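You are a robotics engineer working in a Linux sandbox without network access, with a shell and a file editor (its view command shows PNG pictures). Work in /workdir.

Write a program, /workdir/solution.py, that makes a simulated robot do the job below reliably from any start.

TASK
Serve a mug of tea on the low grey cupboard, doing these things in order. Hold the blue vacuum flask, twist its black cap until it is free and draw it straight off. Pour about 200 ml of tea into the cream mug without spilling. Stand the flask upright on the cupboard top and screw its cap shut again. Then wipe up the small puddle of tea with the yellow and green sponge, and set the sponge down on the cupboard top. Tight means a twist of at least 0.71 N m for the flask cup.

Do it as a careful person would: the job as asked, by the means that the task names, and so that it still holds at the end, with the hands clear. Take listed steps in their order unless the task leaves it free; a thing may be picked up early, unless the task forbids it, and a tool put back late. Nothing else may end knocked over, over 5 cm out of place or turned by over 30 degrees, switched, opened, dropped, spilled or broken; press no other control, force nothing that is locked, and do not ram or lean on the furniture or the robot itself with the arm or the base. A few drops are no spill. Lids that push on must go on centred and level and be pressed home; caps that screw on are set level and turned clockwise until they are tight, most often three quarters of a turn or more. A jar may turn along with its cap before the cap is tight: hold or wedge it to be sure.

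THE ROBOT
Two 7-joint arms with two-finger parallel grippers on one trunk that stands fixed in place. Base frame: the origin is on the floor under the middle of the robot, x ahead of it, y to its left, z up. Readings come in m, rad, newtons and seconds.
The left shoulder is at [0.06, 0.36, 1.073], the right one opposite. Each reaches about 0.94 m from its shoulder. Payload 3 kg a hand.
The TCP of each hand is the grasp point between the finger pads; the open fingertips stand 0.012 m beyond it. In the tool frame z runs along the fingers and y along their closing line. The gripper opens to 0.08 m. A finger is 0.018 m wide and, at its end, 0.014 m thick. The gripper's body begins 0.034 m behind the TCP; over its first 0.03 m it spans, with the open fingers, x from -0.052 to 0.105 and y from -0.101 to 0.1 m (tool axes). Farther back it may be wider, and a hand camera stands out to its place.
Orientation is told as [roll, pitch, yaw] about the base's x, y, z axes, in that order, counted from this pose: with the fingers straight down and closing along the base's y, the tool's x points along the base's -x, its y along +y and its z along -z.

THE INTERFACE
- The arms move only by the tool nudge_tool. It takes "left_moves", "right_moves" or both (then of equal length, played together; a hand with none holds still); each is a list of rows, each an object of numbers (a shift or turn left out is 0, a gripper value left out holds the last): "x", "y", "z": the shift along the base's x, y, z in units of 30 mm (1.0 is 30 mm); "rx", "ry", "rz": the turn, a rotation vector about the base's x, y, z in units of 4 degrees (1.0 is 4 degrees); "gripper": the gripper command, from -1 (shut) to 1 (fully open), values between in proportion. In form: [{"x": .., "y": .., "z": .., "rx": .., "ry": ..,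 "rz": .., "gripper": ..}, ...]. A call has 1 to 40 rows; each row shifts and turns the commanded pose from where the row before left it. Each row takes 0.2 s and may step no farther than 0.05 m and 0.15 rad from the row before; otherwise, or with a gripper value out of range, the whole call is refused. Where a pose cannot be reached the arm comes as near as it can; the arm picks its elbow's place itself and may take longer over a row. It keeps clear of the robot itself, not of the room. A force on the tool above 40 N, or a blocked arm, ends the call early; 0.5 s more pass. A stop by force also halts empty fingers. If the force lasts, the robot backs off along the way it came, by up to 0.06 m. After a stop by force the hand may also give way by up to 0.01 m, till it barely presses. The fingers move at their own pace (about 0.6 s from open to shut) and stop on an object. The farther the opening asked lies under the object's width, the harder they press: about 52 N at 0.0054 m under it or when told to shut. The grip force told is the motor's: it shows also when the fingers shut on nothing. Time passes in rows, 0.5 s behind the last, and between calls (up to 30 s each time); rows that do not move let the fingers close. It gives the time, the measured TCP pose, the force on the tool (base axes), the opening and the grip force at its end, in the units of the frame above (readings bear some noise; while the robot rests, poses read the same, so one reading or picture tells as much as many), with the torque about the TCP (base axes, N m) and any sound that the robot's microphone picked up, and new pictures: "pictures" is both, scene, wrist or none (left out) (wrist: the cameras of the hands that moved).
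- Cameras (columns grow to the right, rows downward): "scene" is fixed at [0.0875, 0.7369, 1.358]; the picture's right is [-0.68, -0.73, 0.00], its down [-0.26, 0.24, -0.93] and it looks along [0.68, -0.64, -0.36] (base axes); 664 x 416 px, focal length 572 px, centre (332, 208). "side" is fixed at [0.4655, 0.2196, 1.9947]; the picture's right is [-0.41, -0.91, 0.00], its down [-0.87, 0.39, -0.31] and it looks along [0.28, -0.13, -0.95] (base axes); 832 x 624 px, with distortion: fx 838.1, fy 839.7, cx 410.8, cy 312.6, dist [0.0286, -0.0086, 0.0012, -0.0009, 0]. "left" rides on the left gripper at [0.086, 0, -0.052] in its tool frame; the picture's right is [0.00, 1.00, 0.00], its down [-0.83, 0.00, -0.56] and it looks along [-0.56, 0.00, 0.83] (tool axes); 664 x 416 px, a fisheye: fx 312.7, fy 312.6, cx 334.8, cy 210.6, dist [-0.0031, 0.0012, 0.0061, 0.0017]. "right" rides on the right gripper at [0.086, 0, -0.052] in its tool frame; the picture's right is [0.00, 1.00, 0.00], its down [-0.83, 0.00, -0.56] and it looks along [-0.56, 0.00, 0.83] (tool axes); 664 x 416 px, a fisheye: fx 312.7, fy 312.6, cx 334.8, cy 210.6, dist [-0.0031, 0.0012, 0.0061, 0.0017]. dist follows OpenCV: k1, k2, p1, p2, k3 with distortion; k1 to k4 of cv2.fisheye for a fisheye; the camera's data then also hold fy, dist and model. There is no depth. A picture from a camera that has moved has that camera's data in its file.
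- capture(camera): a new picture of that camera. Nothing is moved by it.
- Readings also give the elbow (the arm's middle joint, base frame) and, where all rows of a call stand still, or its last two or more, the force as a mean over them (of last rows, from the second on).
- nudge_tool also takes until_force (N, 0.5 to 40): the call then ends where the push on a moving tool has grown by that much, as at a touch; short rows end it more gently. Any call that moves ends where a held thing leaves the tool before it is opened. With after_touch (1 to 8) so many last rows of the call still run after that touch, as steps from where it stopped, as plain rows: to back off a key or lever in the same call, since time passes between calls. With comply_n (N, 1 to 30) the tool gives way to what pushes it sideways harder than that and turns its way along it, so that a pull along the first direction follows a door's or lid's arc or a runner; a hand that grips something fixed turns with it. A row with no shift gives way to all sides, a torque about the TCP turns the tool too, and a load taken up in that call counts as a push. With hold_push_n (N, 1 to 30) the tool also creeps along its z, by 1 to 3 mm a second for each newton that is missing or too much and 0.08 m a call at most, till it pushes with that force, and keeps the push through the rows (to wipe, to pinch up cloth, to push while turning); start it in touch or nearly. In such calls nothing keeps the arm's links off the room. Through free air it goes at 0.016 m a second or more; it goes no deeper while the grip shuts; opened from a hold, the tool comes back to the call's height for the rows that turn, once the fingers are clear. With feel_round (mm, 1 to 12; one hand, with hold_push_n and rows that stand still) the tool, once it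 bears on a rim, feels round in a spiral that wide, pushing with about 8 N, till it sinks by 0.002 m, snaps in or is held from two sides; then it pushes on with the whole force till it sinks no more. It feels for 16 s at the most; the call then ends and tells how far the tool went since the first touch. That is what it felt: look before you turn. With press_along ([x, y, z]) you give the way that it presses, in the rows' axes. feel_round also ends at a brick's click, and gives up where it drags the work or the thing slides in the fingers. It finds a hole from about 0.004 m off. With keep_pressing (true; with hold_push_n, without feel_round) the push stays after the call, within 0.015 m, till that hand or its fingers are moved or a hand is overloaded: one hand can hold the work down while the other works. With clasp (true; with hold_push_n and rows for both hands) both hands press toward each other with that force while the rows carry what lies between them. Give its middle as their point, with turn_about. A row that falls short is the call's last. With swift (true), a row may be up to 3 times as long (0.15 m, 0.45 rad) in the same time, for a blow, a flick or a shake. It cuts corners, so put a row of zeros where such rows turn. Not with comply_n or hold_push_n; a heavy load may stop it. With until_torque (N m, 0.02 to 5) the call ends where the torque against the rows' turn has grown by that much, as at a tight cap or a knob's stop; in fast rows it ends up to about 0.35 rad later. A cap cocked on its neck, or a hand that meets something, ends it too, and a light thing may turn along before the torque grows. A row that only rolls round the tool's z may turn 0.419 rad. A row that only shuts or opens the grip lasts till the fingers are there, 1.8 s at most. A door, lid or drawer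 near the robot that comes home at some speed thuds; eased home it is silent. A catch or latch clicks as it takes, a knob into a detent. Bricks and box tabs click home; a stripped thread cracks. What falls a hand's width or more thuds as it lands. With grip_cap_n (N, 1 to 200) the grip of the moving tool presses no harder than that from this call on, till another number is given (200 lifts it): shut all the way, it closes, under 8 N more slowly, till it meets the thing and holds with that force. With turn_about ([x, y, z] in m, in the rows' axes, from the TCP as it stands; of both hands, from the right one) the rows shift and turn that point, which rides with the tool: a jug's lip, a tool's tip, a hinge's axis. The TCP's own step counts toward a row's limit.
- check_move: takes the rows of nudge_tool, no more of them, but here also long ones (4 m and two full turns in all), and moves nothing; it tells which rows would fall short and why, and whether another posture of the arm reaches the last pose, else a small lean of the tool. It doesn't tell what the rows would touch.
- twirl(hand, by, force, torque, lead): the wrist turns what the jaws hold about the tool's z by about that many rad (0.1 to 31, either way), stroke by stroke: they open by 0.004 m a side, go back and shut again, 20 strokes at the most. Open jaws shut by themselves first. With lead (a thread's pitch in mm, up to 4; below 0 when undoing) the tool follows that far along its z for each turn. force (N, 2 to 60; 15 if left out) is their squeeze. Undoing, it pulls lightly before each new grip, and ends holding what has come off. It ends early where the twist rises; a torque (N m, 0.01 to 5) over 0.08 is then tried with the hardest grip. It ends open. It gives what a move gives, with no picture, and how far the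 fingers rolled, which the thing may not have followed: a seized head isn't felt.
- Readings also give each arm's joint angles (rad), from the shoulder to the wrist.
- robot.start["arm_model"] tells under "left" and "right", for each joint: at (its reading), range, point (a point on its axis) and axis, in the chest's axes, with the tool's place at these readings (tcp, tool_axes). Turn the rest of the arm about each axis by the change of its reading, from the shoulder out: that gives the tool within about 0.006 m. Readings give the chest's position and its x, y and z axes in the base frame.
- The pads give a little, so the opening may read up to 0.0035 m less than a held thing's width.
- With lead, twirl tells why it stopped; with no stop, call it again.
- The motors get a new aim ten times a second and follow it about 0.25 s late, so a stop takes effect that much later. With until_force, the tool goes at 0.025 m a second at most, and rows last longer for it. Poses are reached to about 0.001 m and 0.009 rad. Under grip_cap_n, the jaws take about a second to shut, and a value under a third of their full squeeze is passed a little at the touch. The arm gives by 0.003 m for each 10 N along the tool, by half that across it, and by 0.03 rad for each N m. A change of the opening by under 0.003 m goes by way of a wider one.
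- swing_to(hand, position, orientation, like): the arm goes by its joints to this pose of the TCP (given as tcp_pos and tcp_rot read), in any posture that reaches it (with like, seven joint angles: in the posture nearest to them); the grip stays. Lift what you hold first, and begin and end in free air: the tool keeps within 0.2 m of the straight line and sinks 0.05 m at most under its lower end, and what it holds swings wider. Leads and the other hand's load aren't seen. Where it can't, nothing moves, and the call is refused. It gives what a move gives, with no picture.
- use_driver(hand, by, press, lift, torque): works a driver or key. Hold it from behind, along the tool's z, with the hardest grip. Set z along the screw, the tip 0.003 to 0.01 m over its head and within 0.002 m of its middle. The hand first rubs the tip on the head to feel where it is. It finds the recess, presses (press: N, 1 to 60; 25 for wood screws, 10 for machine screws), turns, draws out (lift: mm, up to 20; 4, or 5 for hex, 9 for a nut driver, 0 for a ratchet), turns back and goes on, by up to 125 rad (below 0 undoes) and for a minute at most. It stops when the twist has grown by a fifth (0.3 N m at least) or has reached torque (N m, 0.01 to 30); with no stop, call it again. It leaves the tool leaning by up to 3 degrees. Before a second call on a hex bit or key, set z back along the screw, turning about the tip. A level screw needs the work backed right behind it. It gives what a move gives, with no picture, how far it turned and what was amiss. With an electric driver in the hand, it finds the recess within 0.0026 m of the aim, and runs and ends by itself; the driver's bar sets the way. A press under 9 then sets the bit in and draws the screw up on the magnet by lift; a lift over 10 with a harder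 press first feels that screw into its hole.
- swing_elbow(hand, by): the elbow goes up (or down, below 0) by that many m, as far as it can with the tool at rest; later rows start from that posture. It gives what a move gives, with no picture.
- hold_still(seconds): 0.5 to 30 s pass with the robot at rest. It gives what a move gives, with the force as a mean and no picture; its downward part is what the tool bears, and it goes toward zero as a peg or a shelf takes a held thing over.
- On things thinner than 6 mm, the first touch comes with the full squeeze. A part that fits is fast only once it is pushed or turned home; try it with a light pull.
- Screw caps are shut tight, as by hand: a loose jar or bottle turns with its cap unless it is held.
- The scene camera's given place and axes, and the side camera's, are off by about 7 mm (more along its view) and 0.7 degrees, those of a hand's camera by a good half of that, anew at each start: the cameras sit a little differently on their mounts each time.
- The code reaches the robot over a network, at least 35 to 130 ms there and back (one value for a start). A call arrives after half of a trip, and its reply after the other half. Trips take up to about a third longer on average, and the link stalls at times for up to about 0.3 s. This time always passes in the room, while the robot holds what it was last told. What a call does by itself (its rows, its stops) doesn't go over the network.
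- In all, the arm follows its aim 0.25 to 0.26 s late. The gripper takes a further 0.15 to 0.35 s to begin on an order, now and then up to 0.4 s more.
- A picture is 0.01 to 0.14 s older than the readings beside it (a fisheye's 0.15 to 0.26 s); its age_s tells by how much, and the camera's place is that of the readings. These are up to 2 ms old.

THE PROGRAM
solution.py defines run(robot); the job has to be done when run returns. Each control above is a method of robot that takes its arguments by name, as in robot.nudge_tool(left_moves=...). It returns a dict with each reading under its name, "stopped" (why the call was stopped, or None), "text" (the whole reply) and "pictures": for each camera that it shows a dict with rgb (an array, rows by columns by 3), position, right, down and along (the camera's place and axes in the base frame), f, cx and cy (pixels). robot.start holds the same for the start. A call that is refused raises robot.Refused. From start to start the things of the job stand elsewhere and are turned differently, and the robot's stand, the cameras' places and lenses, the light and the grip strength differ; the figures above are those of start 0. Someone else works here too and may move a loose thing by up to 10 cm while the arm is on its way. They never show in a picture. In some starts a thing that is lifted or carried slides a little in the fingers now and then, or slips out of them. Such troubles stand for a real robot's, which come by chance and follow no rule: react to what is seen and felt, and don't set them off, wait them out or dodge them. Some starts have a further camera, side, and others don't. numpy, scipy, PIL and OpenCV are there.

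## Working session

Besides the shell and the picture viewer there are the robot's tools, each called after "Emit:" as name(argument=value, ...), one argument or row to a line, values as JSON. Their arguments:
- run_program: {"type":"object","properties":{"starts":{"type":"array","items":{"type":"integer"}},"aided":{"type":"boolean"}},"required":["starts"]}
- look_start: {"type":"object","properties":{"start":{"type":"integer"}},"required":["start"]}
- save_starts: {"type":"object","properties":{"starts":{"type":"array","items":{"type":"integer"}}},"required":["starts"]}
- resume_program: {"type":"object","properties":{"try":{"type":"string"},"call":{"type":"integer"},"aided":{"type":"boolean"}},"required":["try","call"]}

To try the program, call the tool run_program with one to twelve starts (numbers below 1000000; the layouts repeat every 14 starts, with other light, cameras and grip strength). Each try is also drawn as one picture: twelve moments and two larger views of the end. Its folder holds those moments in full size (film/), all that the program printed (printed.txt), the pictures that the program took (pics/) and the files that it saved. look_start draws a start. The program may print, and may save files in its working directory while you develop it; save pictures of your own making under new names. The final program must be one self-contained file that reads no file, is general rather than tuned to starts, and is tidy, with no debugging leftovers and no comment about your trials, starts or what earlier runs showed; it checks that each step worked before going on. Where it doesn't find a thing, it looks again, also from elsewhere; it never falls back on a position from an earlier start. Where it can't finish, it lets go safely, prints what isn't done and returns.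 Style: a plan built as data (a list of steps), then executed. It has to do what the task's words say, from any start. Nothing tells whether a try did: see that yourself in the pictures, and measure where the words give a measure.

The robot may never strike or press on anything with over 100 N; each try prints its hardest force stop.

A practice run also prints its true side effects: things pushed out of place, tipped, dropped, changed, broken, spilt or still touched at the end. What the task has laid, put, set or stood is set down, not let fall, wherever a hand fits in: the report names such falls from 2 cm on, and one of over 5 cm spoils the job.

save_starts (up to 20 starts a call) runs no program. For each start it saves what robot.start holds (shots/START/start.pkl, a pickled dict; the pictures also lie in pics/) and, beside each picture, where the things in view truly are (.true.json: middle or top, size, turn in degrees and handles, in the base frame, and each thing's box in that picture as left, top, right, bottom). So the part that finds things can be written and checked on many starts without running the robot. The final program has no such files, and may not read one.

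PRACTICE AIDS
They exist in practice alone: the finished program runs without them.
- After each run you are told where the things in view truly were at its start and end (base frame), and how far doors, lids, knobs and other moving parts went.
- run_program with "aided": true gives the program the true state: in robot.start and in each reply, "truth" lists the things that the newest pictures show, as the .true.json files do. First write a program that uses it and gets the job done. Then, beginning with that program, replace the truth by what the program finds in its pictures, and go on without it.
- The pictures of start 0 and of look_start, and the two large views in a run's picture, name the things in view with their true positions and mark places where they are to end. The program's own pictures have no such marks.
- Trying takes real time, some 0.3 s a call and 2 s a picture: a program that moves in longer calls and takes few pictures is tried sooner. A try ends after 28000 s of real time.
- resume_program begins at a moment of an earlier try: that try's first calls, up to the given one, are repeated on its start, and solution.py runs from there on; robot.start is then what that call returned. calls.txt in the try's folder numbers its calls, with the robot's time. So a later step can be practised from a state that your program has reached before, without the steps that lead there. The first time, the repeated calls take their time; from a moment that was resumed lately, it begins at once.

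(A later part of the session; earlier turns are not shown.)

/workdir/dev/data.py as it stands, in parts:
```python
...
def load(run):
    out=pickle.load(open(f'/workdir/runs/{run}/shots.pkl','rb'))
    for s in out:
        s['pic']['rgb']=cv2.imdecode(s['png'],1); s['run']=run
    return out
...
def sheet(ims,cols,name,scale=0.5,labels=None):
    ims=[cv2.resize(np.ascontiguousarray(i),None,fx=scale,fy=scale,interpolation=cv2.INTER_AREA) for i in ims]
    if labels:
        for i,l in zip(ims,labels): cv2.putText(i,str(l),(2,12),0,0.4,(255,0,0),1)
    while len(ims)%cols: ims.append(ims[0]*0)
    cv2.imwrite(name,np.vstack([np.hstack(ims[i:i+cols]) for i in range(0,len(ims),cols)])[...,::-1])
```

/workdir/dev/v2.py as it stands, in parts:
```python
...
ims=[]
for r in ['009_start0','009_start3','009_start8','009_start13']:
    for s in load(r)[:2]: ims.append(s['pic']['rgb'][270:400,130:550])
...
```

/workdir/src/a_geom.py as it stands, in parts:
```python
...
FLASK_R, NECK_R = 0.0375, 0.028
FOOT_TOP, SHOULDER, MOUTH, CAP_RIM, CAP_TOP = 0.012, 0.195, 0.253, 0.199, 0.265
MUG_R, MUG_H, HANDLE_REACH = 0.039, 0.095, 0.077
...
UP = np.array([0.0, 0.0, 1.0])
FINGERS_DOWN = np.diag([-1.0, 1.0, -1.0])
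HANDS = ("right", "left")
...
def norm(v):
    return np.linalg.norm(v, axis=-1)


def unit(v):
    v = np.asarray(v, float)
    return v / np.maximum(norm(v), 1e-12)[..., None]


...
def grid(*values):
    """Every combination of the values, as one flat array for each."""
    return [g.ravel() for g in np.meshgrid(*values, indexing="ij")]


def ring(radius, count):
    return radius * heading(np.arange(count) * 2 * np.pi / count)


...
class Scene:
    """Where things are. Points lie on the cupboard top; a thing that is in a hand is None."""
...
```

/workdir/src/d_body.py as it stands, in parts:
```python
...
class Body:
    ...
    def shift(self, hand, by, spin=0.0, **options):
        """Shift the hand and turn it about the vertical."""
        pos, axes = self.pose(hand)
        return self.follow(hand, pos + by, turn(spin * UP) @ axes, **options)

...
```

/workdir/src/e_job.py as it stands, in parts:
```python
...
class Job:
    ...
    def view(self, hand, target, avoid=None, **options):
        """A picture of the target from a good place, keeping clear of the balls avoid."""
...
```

View /workdir/z.png

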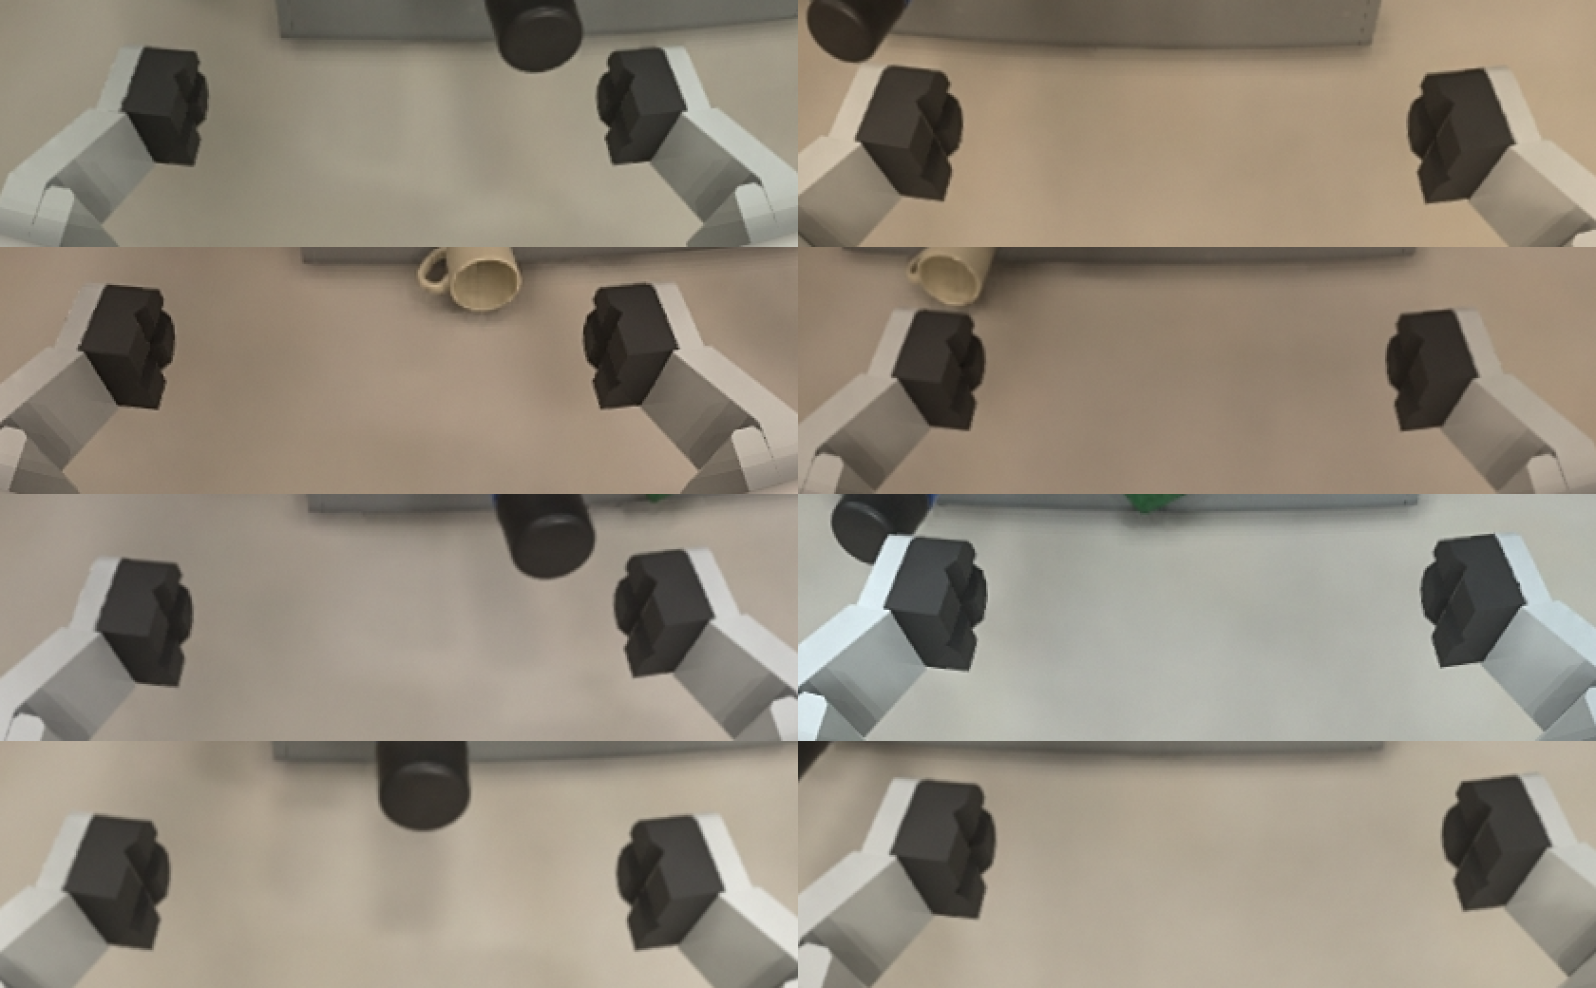

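```bash
cd /workdir/dev; cat > ../src/c_vision.py <<'EOF'


# ---------------------------------------------------------------- seeing
# A thing is found by laying the outline of its known shape over a map of its colour.

class View:
    """A picture of a hand's fisheye camera; shift corrects the camera's place, in its own axes."""

    def __init__(self, picture, shift):
        self.axes = np.stack([picture[name] for name in ("right", "down", "along")], 1)
        self.eye = picture["position"] + self.axes @ shift
        self.focal = np.array([picture["f"], picture["fy"]])
        self.centre = np.array([picture["cx"], picture["cy"]])
        self.dist = np.r_[np.array(picture["dist"])[::-1], 1.0]
        self.logs = np.log(cv2.GaussianBlur(picture["rgb"].astype(np.float32), (0, 0), 0.8) + 8)

    def pixels(self, points):
        local = (points - self.eye) @ self.axes
        off_axis = np.hypot(local[..., 0], local[..., 1]) + 1e-9
        angle = np.arctan2(off_axis, local[..., 2])
        bent = angle * np.polyval(self.dist, np.minimum(angle, 1.3) ** 2)
        return self.centre + self.focal * local[..., :2] * (bent / off_axis)[..., None]
EOF
cat > vc.py <<'EOF'
import sys; from data import *
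exec(''.join(open(f'/workdir/src/{n}').read() for n in ('a_geom.py','b_plan.py','c_vision.py')))
np.set_printoptions(precision=3,suppress=True,linewidth=200)
def _yaw(t):
    c=np.array(t['corners'])[:,:2]; e=max([c[1]-c[0],c[2]-c[1]],key=norm); return np.arctan2(e[1],e[0])
def tscene(T):
    f=lambda n: np.r_[T[n]['centre'][:2],0.8]
    top=np.array(T['low cupboard top']['top'])+[0.005,0,0]
    return Scene(top,0.0,f('vacuum flask'),f('mug'),np.radians(T['mug']['yaw']),f('sponge'),_yaw(T['sponge']),top+[-0.08,0.092,0]+ring(0.02,6))
def tpose(s,h=None):
    h=h or s['cam']; st=s['state']
    return np.array(st[h+'_tcp_pos']),Rotation.from_euler('xyz',st[h+'_tcp_rot']).as_matrix()@FINGERS_DOWN
EOF
cat > v3.py <<'EOF'
from vc import *
rows={}
for r in RUNS:
    for s in load(r)[:2]:
        v=View(s['pic'],np.zeros(3)); sc=tscene(s['truth'])
        def at(P):
            uv=np.round(v.pixels(np.array(P).reshape(-1,3))).astype(int); uv=np.clip(uv,0,[663,415]); return np.median(v.logs[uv[:,1],uv[:,0]],0)
        x,y=grid(np.linspace(-.18,.18,9),np.linspace(-.38,.38,15)); g=at(sc.top+np.c_[x,y,0*x])
        near=unit((v.eye-sc.mug)*[1,1,0]); ns=unit((v.eye-sc.sponge)*[1,1,0])
        for n,P in dict(flask=sc.flask+np.outer([.06,.1,.14],UP),cap=sc.flask+CAP_TOP*UP,mugside=sc.mug+MUG_R*near+np.outer([.03,.05,.07],UP),mugin=sc.mug+MUG_H*UP+ring(.015,6),green=sc.sponge+0.032*UP+ring(.01,5),puddle=sc.puddle,
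             wall=sc.top+[0.21,0,0.05]+np.outer(np.linspace(-.3,.3,9),[0,1,0]),floor=sc.top+np.array([[-.15,-.44,0],[-.18,-.45,0],[-.12,-.44,0]])).items():
            d=at(P)-g; rows.setdefault(n,[]).append([d[0]-d[1],d[2]-d[1],d[1]])
        rows.setdefault('grey',[]).append([g[0]-g[1],g[2]-g[1],g[1]])
for n,a in rows.items(): print(n.ljust(8),*[np.percentile(np.array(a)[:,i],[0,10,50,90,100]).round(2) for i in range(3)])
p,R=tpose(s); print((s['pic']['position']-p)@R)
EOF
python v3.py
```

```text
flask    [-0.44 -0.43 -0.4  -0.36  0.04] [-0.03  0.49  0.51  0.53  0.55] [-0.86 -0.52 -0.45 -0.33 -0.3 ]
cap      [-0.01  0.03  0.05  0.07  0.07] [-0.07 -0.06 -0.04 -0.03  0.  ] [-0.81 -0.76 -0.7  -0.66 -0.42]
mugside  [-0.01  0.03  0.04  0.05  0.07] [-0.16 -0.14 -0.11 -0.06 -0.02] [-1.01 -0.28  0.32  0.51  0.55]
mugin    [0.05 0.06 0.07 0.08 0.08] [-0.23 -0.21 -0.19 -0.15 -0.04] [-0.78 -0.26 -0.1   0.17  0.23]
green    [-0.47 -0.46 -0.45 -0.42  0.04] [-0.4  -0.38 -0.36 -0.34 -0.04] [-0.73 -0.43 -0.28 -0.19 -0.15]
puddle   [0.07 0.08 0.08 0.09 0.09] [-0.23 -0.23 -0.22 -0.21 -0.21] [-0.36 -0.33 -0.29 -0.25 -0.24]
wall     [0.03 0.03 0.03 0.04 0.05] [-0.06 -0.05 -0.04 -0.04 -0.03] [0.31 0.33 0.36 0.39 0.4 ]
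floor    [0.03 0.06 0.07 0.08 0.08] [-0.15 -0.15 -0.13 -0.12 -0.11] [-0.41 -0.41 -0.37 -0.32 -0.28]
grey     [-0.04  0.01  0.05  0.1   0.18] [-0.17 -0.13 -0.1  -0.05 -0.01] [4.52 4.56 4.68 4.79 4.84]
[ 0.086  0.001 -0.051]
```

```bash
cd /workdir/dev; cat >> ../src/c_vision.py <<'EOF'

    def sample(self, image, pixels):
        flat = pixels.reshape(-1, 2)
        return ndimage.map_coordinates(image, flat.T[::-1], order=1, mode="nearest").reshape(pixels.shape[:-1])

    def at(self, image, points):
        """The image's values at these points; 0 where they are out of view."""
        pixels = self.pixels(points)
        return self.sample(image, pixels) * self.holds(pixels)

    def holds(self, pixels):
        size = np.array(self.logs.shape[1::-1])
        return ((pixels > 2) & (pixels < size - 3)).all(-1) & (norm((pixels - self.centre) / self.focal) < 1.05)

    def contrast(self, image, points, outward):
        """For each point of an outline, by how much the image is higher inside than outside."""
        pixels = self.pixels(points)
        step = unit(self.pixels(points + 1e-4 * outward) - pixels)
        rise = sum(weight * (self.sample(image, pixels - reach * step) - self.sample(image, pixels + reach * step))
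                   for reach, weight in ((1, 0.7), (3, 0.3), (8, 0.15)))
        return rise * self.holds(pixels)


def ramp(values, low, high):
    return np.clip((values - low) / (high - low), 0, 1)


def climb(score, start, spread, rounds=9):
    """The parameters near start that score best, and that score; score takes a batch of them."""
    random = np.random.default_rng(0)
    best, spread = np.array(start, float), np.array(spread, float)
    for _ in range(rounds):
        trials = best + spread * np.r_[np.zeros((1, len(best))), random.normal(size=(99, len(best)))]
        scores = score(trials)
        elite = trials[np.argsort(-scores)[:12]]
        best, spread = elite[:4].mean(0), np.maximum(1.2 * elite.std(0), 0.45 * spread)
    return best, score(best[None])[0]


def polygon_outline(eye, corners, count):
    """Points along the edges of convex polygons, with the way out of them as the eye sees it."""
    edge = np.roll(corners, -1, -2) - corners
    outward = unit(np.cross(edge, corners - eye))
    outward *= np.sign((outward * (corners - corners.mean(-2, keepdims=True))).sum(-1, keepdims=True))
    points = corners[..., None, :] + np.linspace(0.12, 0.88, count)[:, None] * edge[..., None, :]
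    return points, np.broadcast_to(outward[..., None, :], points.shape)
EOF
cat > v4.py <<'EOF'
from vc import *
s=load('009_start13')[0]; v=View(s['pic'],np.zeros(3)); p,R=tpose(s)
px=np.array([(633,822),(693,814),(724,892),(681,944),(636,950),(628,922),(617,878)],float); px=(px-[0,741])/1.9+[130,270]
X=np.array([.009,.009,.009,-.009,-.009,-.009,0])
out=[]
for q,x in zip(px,X):
    r=optimize.least_squares(lambda yz:v.pixels(p+R@np.r_[x,yz])-q,[.045,0]); out.append(np.r_[x,r.x])
PAD=np.array(out); print(PAD)
shots=[s for r in RUNS for s in load(r)[:2]]
def dark(v):
    L=v.logs[...,1]; return 1-ramp(L,np.percentile(L[290:],8)+0.15,np.percentile(L[290:],8)+0.75)
def padscore(v,img,p,R,PAD,shift):
    c=p+np.stack([PAD,PAD*[1,-1,1]])@R.T
    pts,nr=polygon_outline(v.eye,c-(shift@v.axes.T)[:,None,None,:],5)
    return v.contrast(img,pts,nr).mean((1,2,3))
D=[]
for s in shots:
    v=View(s['pic'],np.zeros(3)); D.append((v,dark(v),*tpose(s)))
for it in range(2):
    res=[climb(lambda t:padscore(*d,PAD,t),np.zeros(3),[.004]*3,12) for d in D]
    sh=np.array([r[0] for r in res]); print(sh.mean(0)*1000,sh.std(0)*1000,np.sort([r[1] for r in res]).round(2)[[0,1,2,3,20,-1]])
    def tot(yz): return -np.mean([padscore(*d,np.c_[X,yz.reshape(-1,2)/1000],t[None])[0] for d,t in zip(D[::2],sh[::2])])
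    r=optimize.minimize(tot,PAD[:,1:].ravel()*1000,method='BFGS',options=dict(eps=0.05,maxiter=12)); PAD=np.c_[X,r.x.reshape(-1,2)/1000]; print(r.fun)
print(repr((PAD*1000).round(1)))
ims=[]
for (v,img,p,R),t,s in list(zip(D,sh,shots))[2:18:2]:
    im=cv2.resize(s['pic']['rgb'],None,fx=2,fy=2)
    for c in np.stack([PAD,PAD*[1,-1,1]]): cv2.polylines(im,[np.round(v.pixels(p+c@R.T-v.axes@t)*2+.5).astype(np.int32)],True,(255,0,0))
    ims.append(im[560:780,280:1080])
sheet(ims,2,'/workdir/z.png',1)
EOF
python v4.py
```

```text
[[ 0.009  0.042  0.004]
 [ 0.009  0.054  0.004]
 [ 0.009  0.054 -0.013]
 [-0.009  0.053 -0.013]
 [-0.009  0.044 -0.012]
 [-0.009  0.044 -0.007]
 [ 0.     0.04  -0.002]]Traceback (most recent call last):
  File "/workdir/dev/v4.py", line 21, in <module>
    sh=np.array([r[0] for r in res]); print(sh.mean(0)*1000,sh.std(0)*1000,np.sort([r[1] for r in res]).round(2)[[0,1,2,3,20,-1]])
                                                                           ~~~~~~~~~~~~~~~~~~~~~~~~~~~~~~~~~~~~~^^^^^^^^^^^^^^^^^
IndexError: index 20 is out of bounds for axis 0 with size 18
```

View /workdir/z.png

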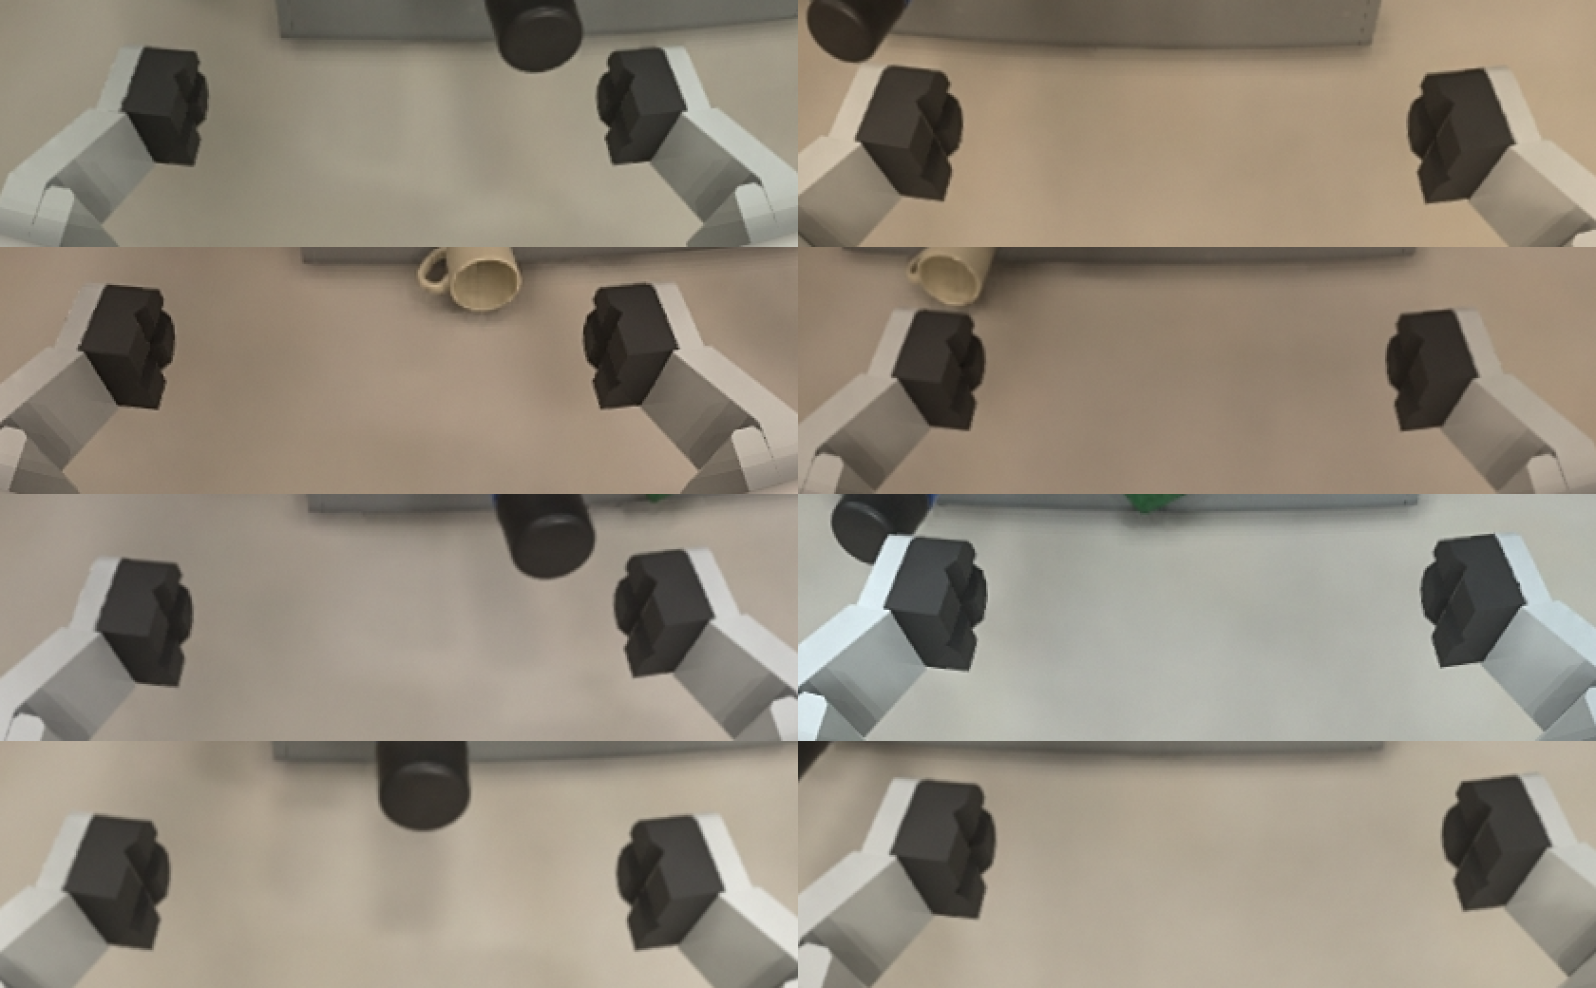

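```bash
cd /workdir/dev; cat >> vc.py <<'EOF'
import json
def startshots(i):
    st=pickle.load(open(f'/workdir/shots/{i}/start.pkl','rb')); T={}
    for f in glob.glob(f'/workdir/shots/{i}/pics/*.true.json'):
        j=json.load(open(f))
        for t in (j['things'] if isinstance(j,dict) and 'things' in j else j): T[t['name']]=t
    return [dict(n=0,who='start',cam=h,pic=st['pictures'][h],truth=T,state=st,run=f'S{i}') for h in HANDS]
EOF
sed -i 's/^shots=.*/shots=[s for r in RUNS for s in load(r)[:2]]+[s for i in range(20) for s in startshots(i)]/; s/\[2:18:2\]/[12:60:6]/' v4.py; python v4.py
```

```text
[[ 0.009  0.042  0.004]
 [ 0.009  0.054  0.004]
 [ 0.009  0.054 -0.013]
 [-0.009  0.053 -0.013]
 [-0.009  0.044 -0.012]
 [-0.009  0.044 -0.007]
 [ 0.     0.04  -0.002]]
[ -0.651   0.267 -12.934] [2.557 3.568 6.003] [0.21 0.48 0.5  0.53 0.77 0.89]
-0.8087936
[ -0.61    0.253 -13.109] [2.57  3.545 5.98 ] [0.21 0.53 0.54 0.59 0.85 1.  ]
-0.8325814
array([[  9. ,  42.4,   4. ],
       [  9. ,  54.1,   3.8],
       [  9. ,  54.1, -12. ],
       [ -9. ,  52.7, -13.3],
       [ -9. ,  43.8, -12.8],
       [ -9. ,  43.7,  -7.2],
       [  0. ,  40. ,  -0.8]])
```

View /workdir/z.png

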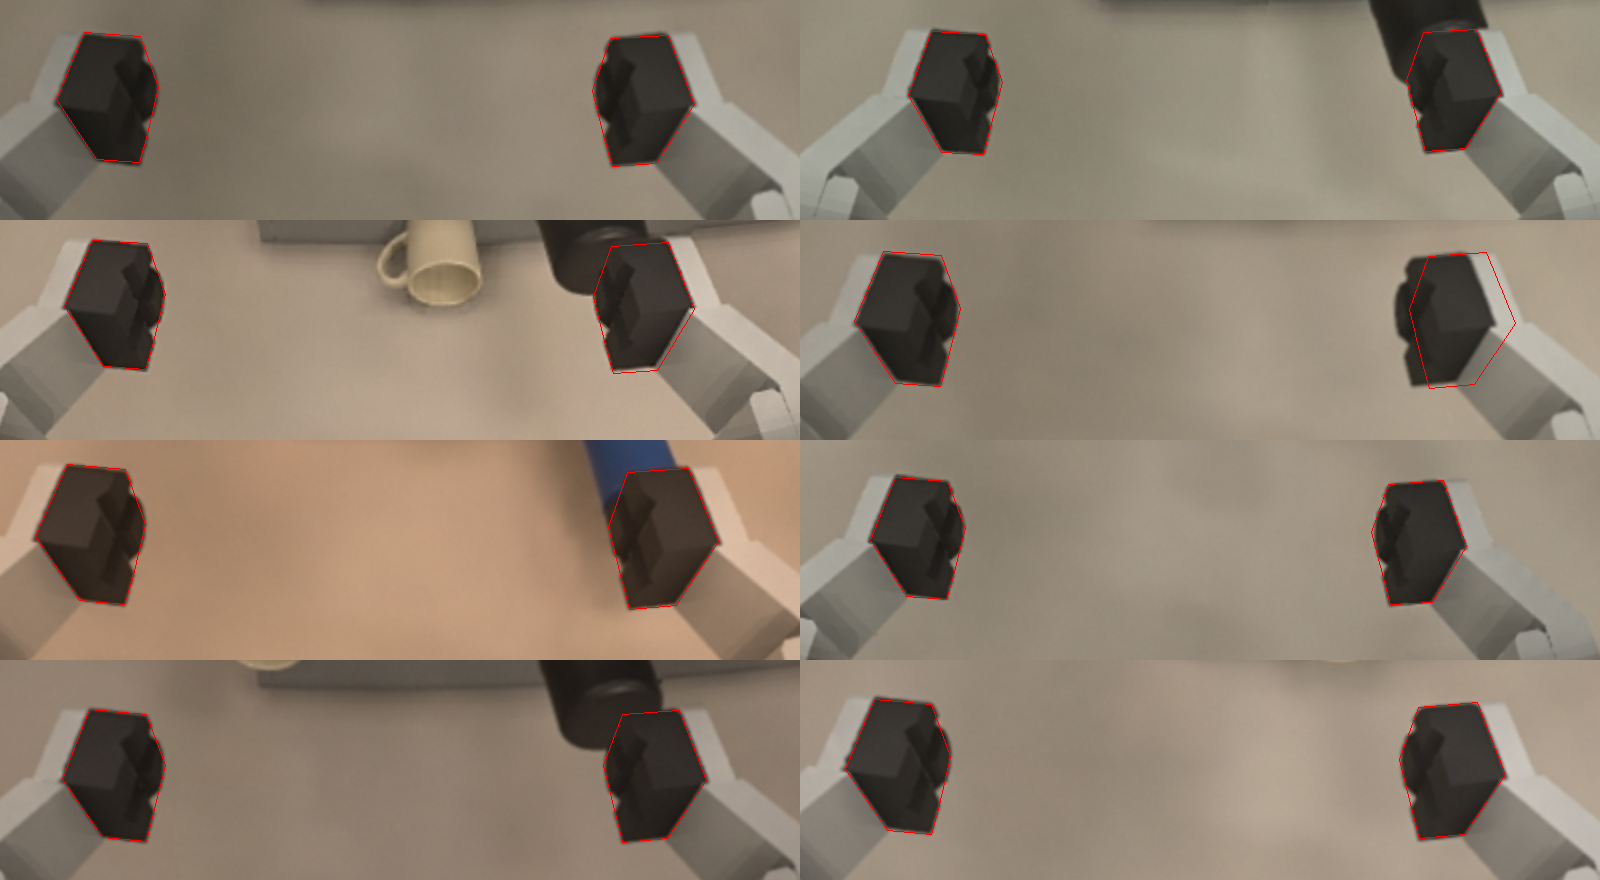

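```bash
cd /workdir/dev; cat >> ../src/c_vision.py <<'EOF'


def cylinder_outline(eye, foot, axis, radius, low, high, open_top=False):
    """The sides and the near edges of the ends (the far one of an open top) of a batch of cylinders."""
    foot, axis = (a[:, None] for a in np.broadcast_arrays(foot, axis))
    radial = eye - foot - ((eye - foot) * axis).sum(-1, keepdims=True) * axis
    toward, across = unit(radial), unit(np.cross(axis, radial))
    tangent = np.arccos(np.minimum(radius / norm(radial), 0.99))
    span, rise = np.linspace(-0.85, 0.85, 8), np.linspace(0.05, 0.95, 12)
    top = np.pi + (np.pi - tangent) * span if open_top else tangent * span
    angle = np.hstack([np.repeat(tangent, 12, 1), np.repeat(-tangent, 12, 1), tangent * span, top])[..., None]
    height = low + (high - low) * np.r_[rise, rise, np.zeros(8), np.ones(8)][:, None]
    end = np.r_[np.zeros(24), -np.ones(8), np.ones(8)][:, None]
    normal = np.cos(angle) * toward + np.sin(angle) * across
    return foot + height * axis + radius * normal, np.where(end == 0, normal, end * axis)
EOF
cat > v5.py <<'EOF'
from vc import *
PAD=np.array([[9,42.4,4],[9,54.1,3.8],[9,54.1,-12],[-9,52.7,-13.3],[-9,43.8,-12.8],[-9,43.7,-7.2],[0,40,-.8]])/1000+0.013*np.array([-.56,0,.83])
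def dark(v):
    L=v.logs[...,1]; return 1-ramp(L,np.percentile(L[290:],8)+0.15,np.percentile(L[290:],8)+0.75)
def padfit(s):
    v=View(s['pic'],np.zeros(3)); p,R=tpose(s); img=dark(v)
    c=p+np.stack([PAD,PAD*[1,-1,1]])@R.T
    def sc(shift): return v.contrast(img,*polygon_outline(v.eye,c-(shift@v.axes.T)[:,None,None,:],5)).mean((1,2,3))
    G=np.stack(grid(np.linspace(-.01,.01,13),np.linspace(-.01,.01,13),np.linspace(-.018,.018,13)),1)
    return climb(sc,G[np.argmax(sc(G))],[.001,.001,.002])
def blue(v): return ramp(v.logs[...,2]-v.logs[...,0],0.0,0.5)
for r in RUNS:
    S=load(r); pads={s['cam']:padfit(s) for s in S[:2]}
    for s in S:
        if s['who'] in('take_flask','release_flask'):
            v=View(s['pic'],np.zeros(3)); img=blue(v); f=np.array(s['truth']['vacuum flask']['centre'])-[0,0,.1265]; f[2]=.8
            sc=lambda t:v.contrast(img,*cylinder_outline(v.eye,f-t@v.axes.T,UP,FLASK_R,FOOT_TOP,SHOULDER)).mean(1)
            t,q=climb(sc,pads[s['cam']][0],[.003]*3,12)
            print(r,s['who'][:4],s['cam'],'pad',(pads[s['cam']][0]*1000).round(1),round(pads[s['cam']][1],2),'flask',(t*1000).round(1),round(q,2),'diff tool',((t-pads[s['cam']][0])@v.axes.T@tpose(s)[1]*1000).round(1))
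EOF
python v5.py
```

```text
008_start11 take right pad [  1.7  -1.5 -10.2] 0.91 flask [ -0.9  -0.9 -13.6] 0.24 diff tool [ 1.4 -2.5 -3.2]
008_start11 rele right pad [  1.7  -1.5 -10.2] 0.91 flask [  0.3  -2.3 -13.3] 0.22 diff tool [ 2.3 -1.3 -2.1]
009_start0 take left pad [-0.3  1.   7.5] 0.97 flask [-1.7 -3.2  0.2] 0.25 diff tool [ 7.5 -1.4 -3.7]
009_start1 take right pad [ 1.4 -0.8 -7. ] 0.87 flask [  1.2  -0.8 -13. ] 0.2 diff tool [ 3.4 -0.2 -5. ]
009_start13 take right pad [-1.4 -1.  10. ] 0.96 flask [ 0.2 -3.3  5.4] 0.31 diff tool [ 4.4  1.6 -2.5]
009_start13 rele right pad [-1.4 -1.  10. ] 0.96 flask [-0.4 -2.3  6.6] 0.31 diff tool [ 2.9  1.  -2.1]
009_start3 take right pad [ 2.9  2.1 -3.6] 0.89 flask [ 2.3  1.7 -7.9] 0.22 diff tool [ 2.7 -0.6 -3.4]
009_start3 rele right pad [ 2.9  2.1 -3.6] 0.89 flask [ 1.4  1.3 -8.7] 0.24 diff tool [ 3.5 -1.5 -3.9]
009_start5 take right pad [-0.4 -2.6  5.1] 0.97 flask [-2.  -3.8 -0.6] 0.25 diff tool [ 4.1 -1.6 -4.1]
009_start6 take left pad [ 0.1  3.3 -6.6] 0.97 flask [  0.3  -0.3 -15.8] 0.17 diff tool [ 8.1  0.2 -5.5]
009_start6 rele left pad [ 0.1  3.3 -6.6] 0.97 flask [ 2.   1.8 -9.3] 0.16 diff tool [ 2.8  2.  -1.3]
009_start8 take left pad [-3.3  3.5  2.7] 1.0 flask [-3.7  6.3  5. ] 0.37 diff tool [-3.6 -0.4  0.3]
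009_start9 take left pad [ 0.6 -1.9  0.6] 0.93 flask [ 2.4 -3.4 -2.5] 0.28 diff tool [ 3.   1.7 -1.7]
009_start9 rele left pad [ 0.6 -1.9  0.6] 0.93 flask [ 1.6 -2.9 -5.3] 0.13 diff tool [ 4.1  0.9 -4.3]
```

```bash
cd /workdir/dev; sed -i '/^for r in RUNS/,$d' v5.py; cat > v6.py <<'EOF'
exec(open('v5.py').read())
ims=[]
for r in ['009_start13','009_start6']:
    S=load(r); pads={s['cam']:padfit(s) for s in S[:2]}
    for s in S:
        if s['who'] in('take_flask','release_flask'):
            v=View(s['pic'],pads[s['cam']][0]); f=np.array(s['truth']['vacuum flask']['centre']); f[2]=.8
            im=s['pic']['rgb'].copy()
            for u in v.pixels(cylinder_outline(v.eye,f[None],UP,FLASK_R,FOOT_TOP,SHOULDER)[0][0]): cv2.circle(im,tuple(np.round(u).astype(int)),1,(255,0,0),-1)
            for u in v.pixels(cylinder_outline(v.eye,f[None],UP,.037,CAP_RIM,CAP_TOP)[0][0]): cv2.circle(im,tuple(np.round(u).astype(int)),1,(0,255,0),-1)
            ims.append(im)
sheet(ims,2,'/workdir/z.png',1.15)
EOF
python v6.py
```

```text
(no output)
```

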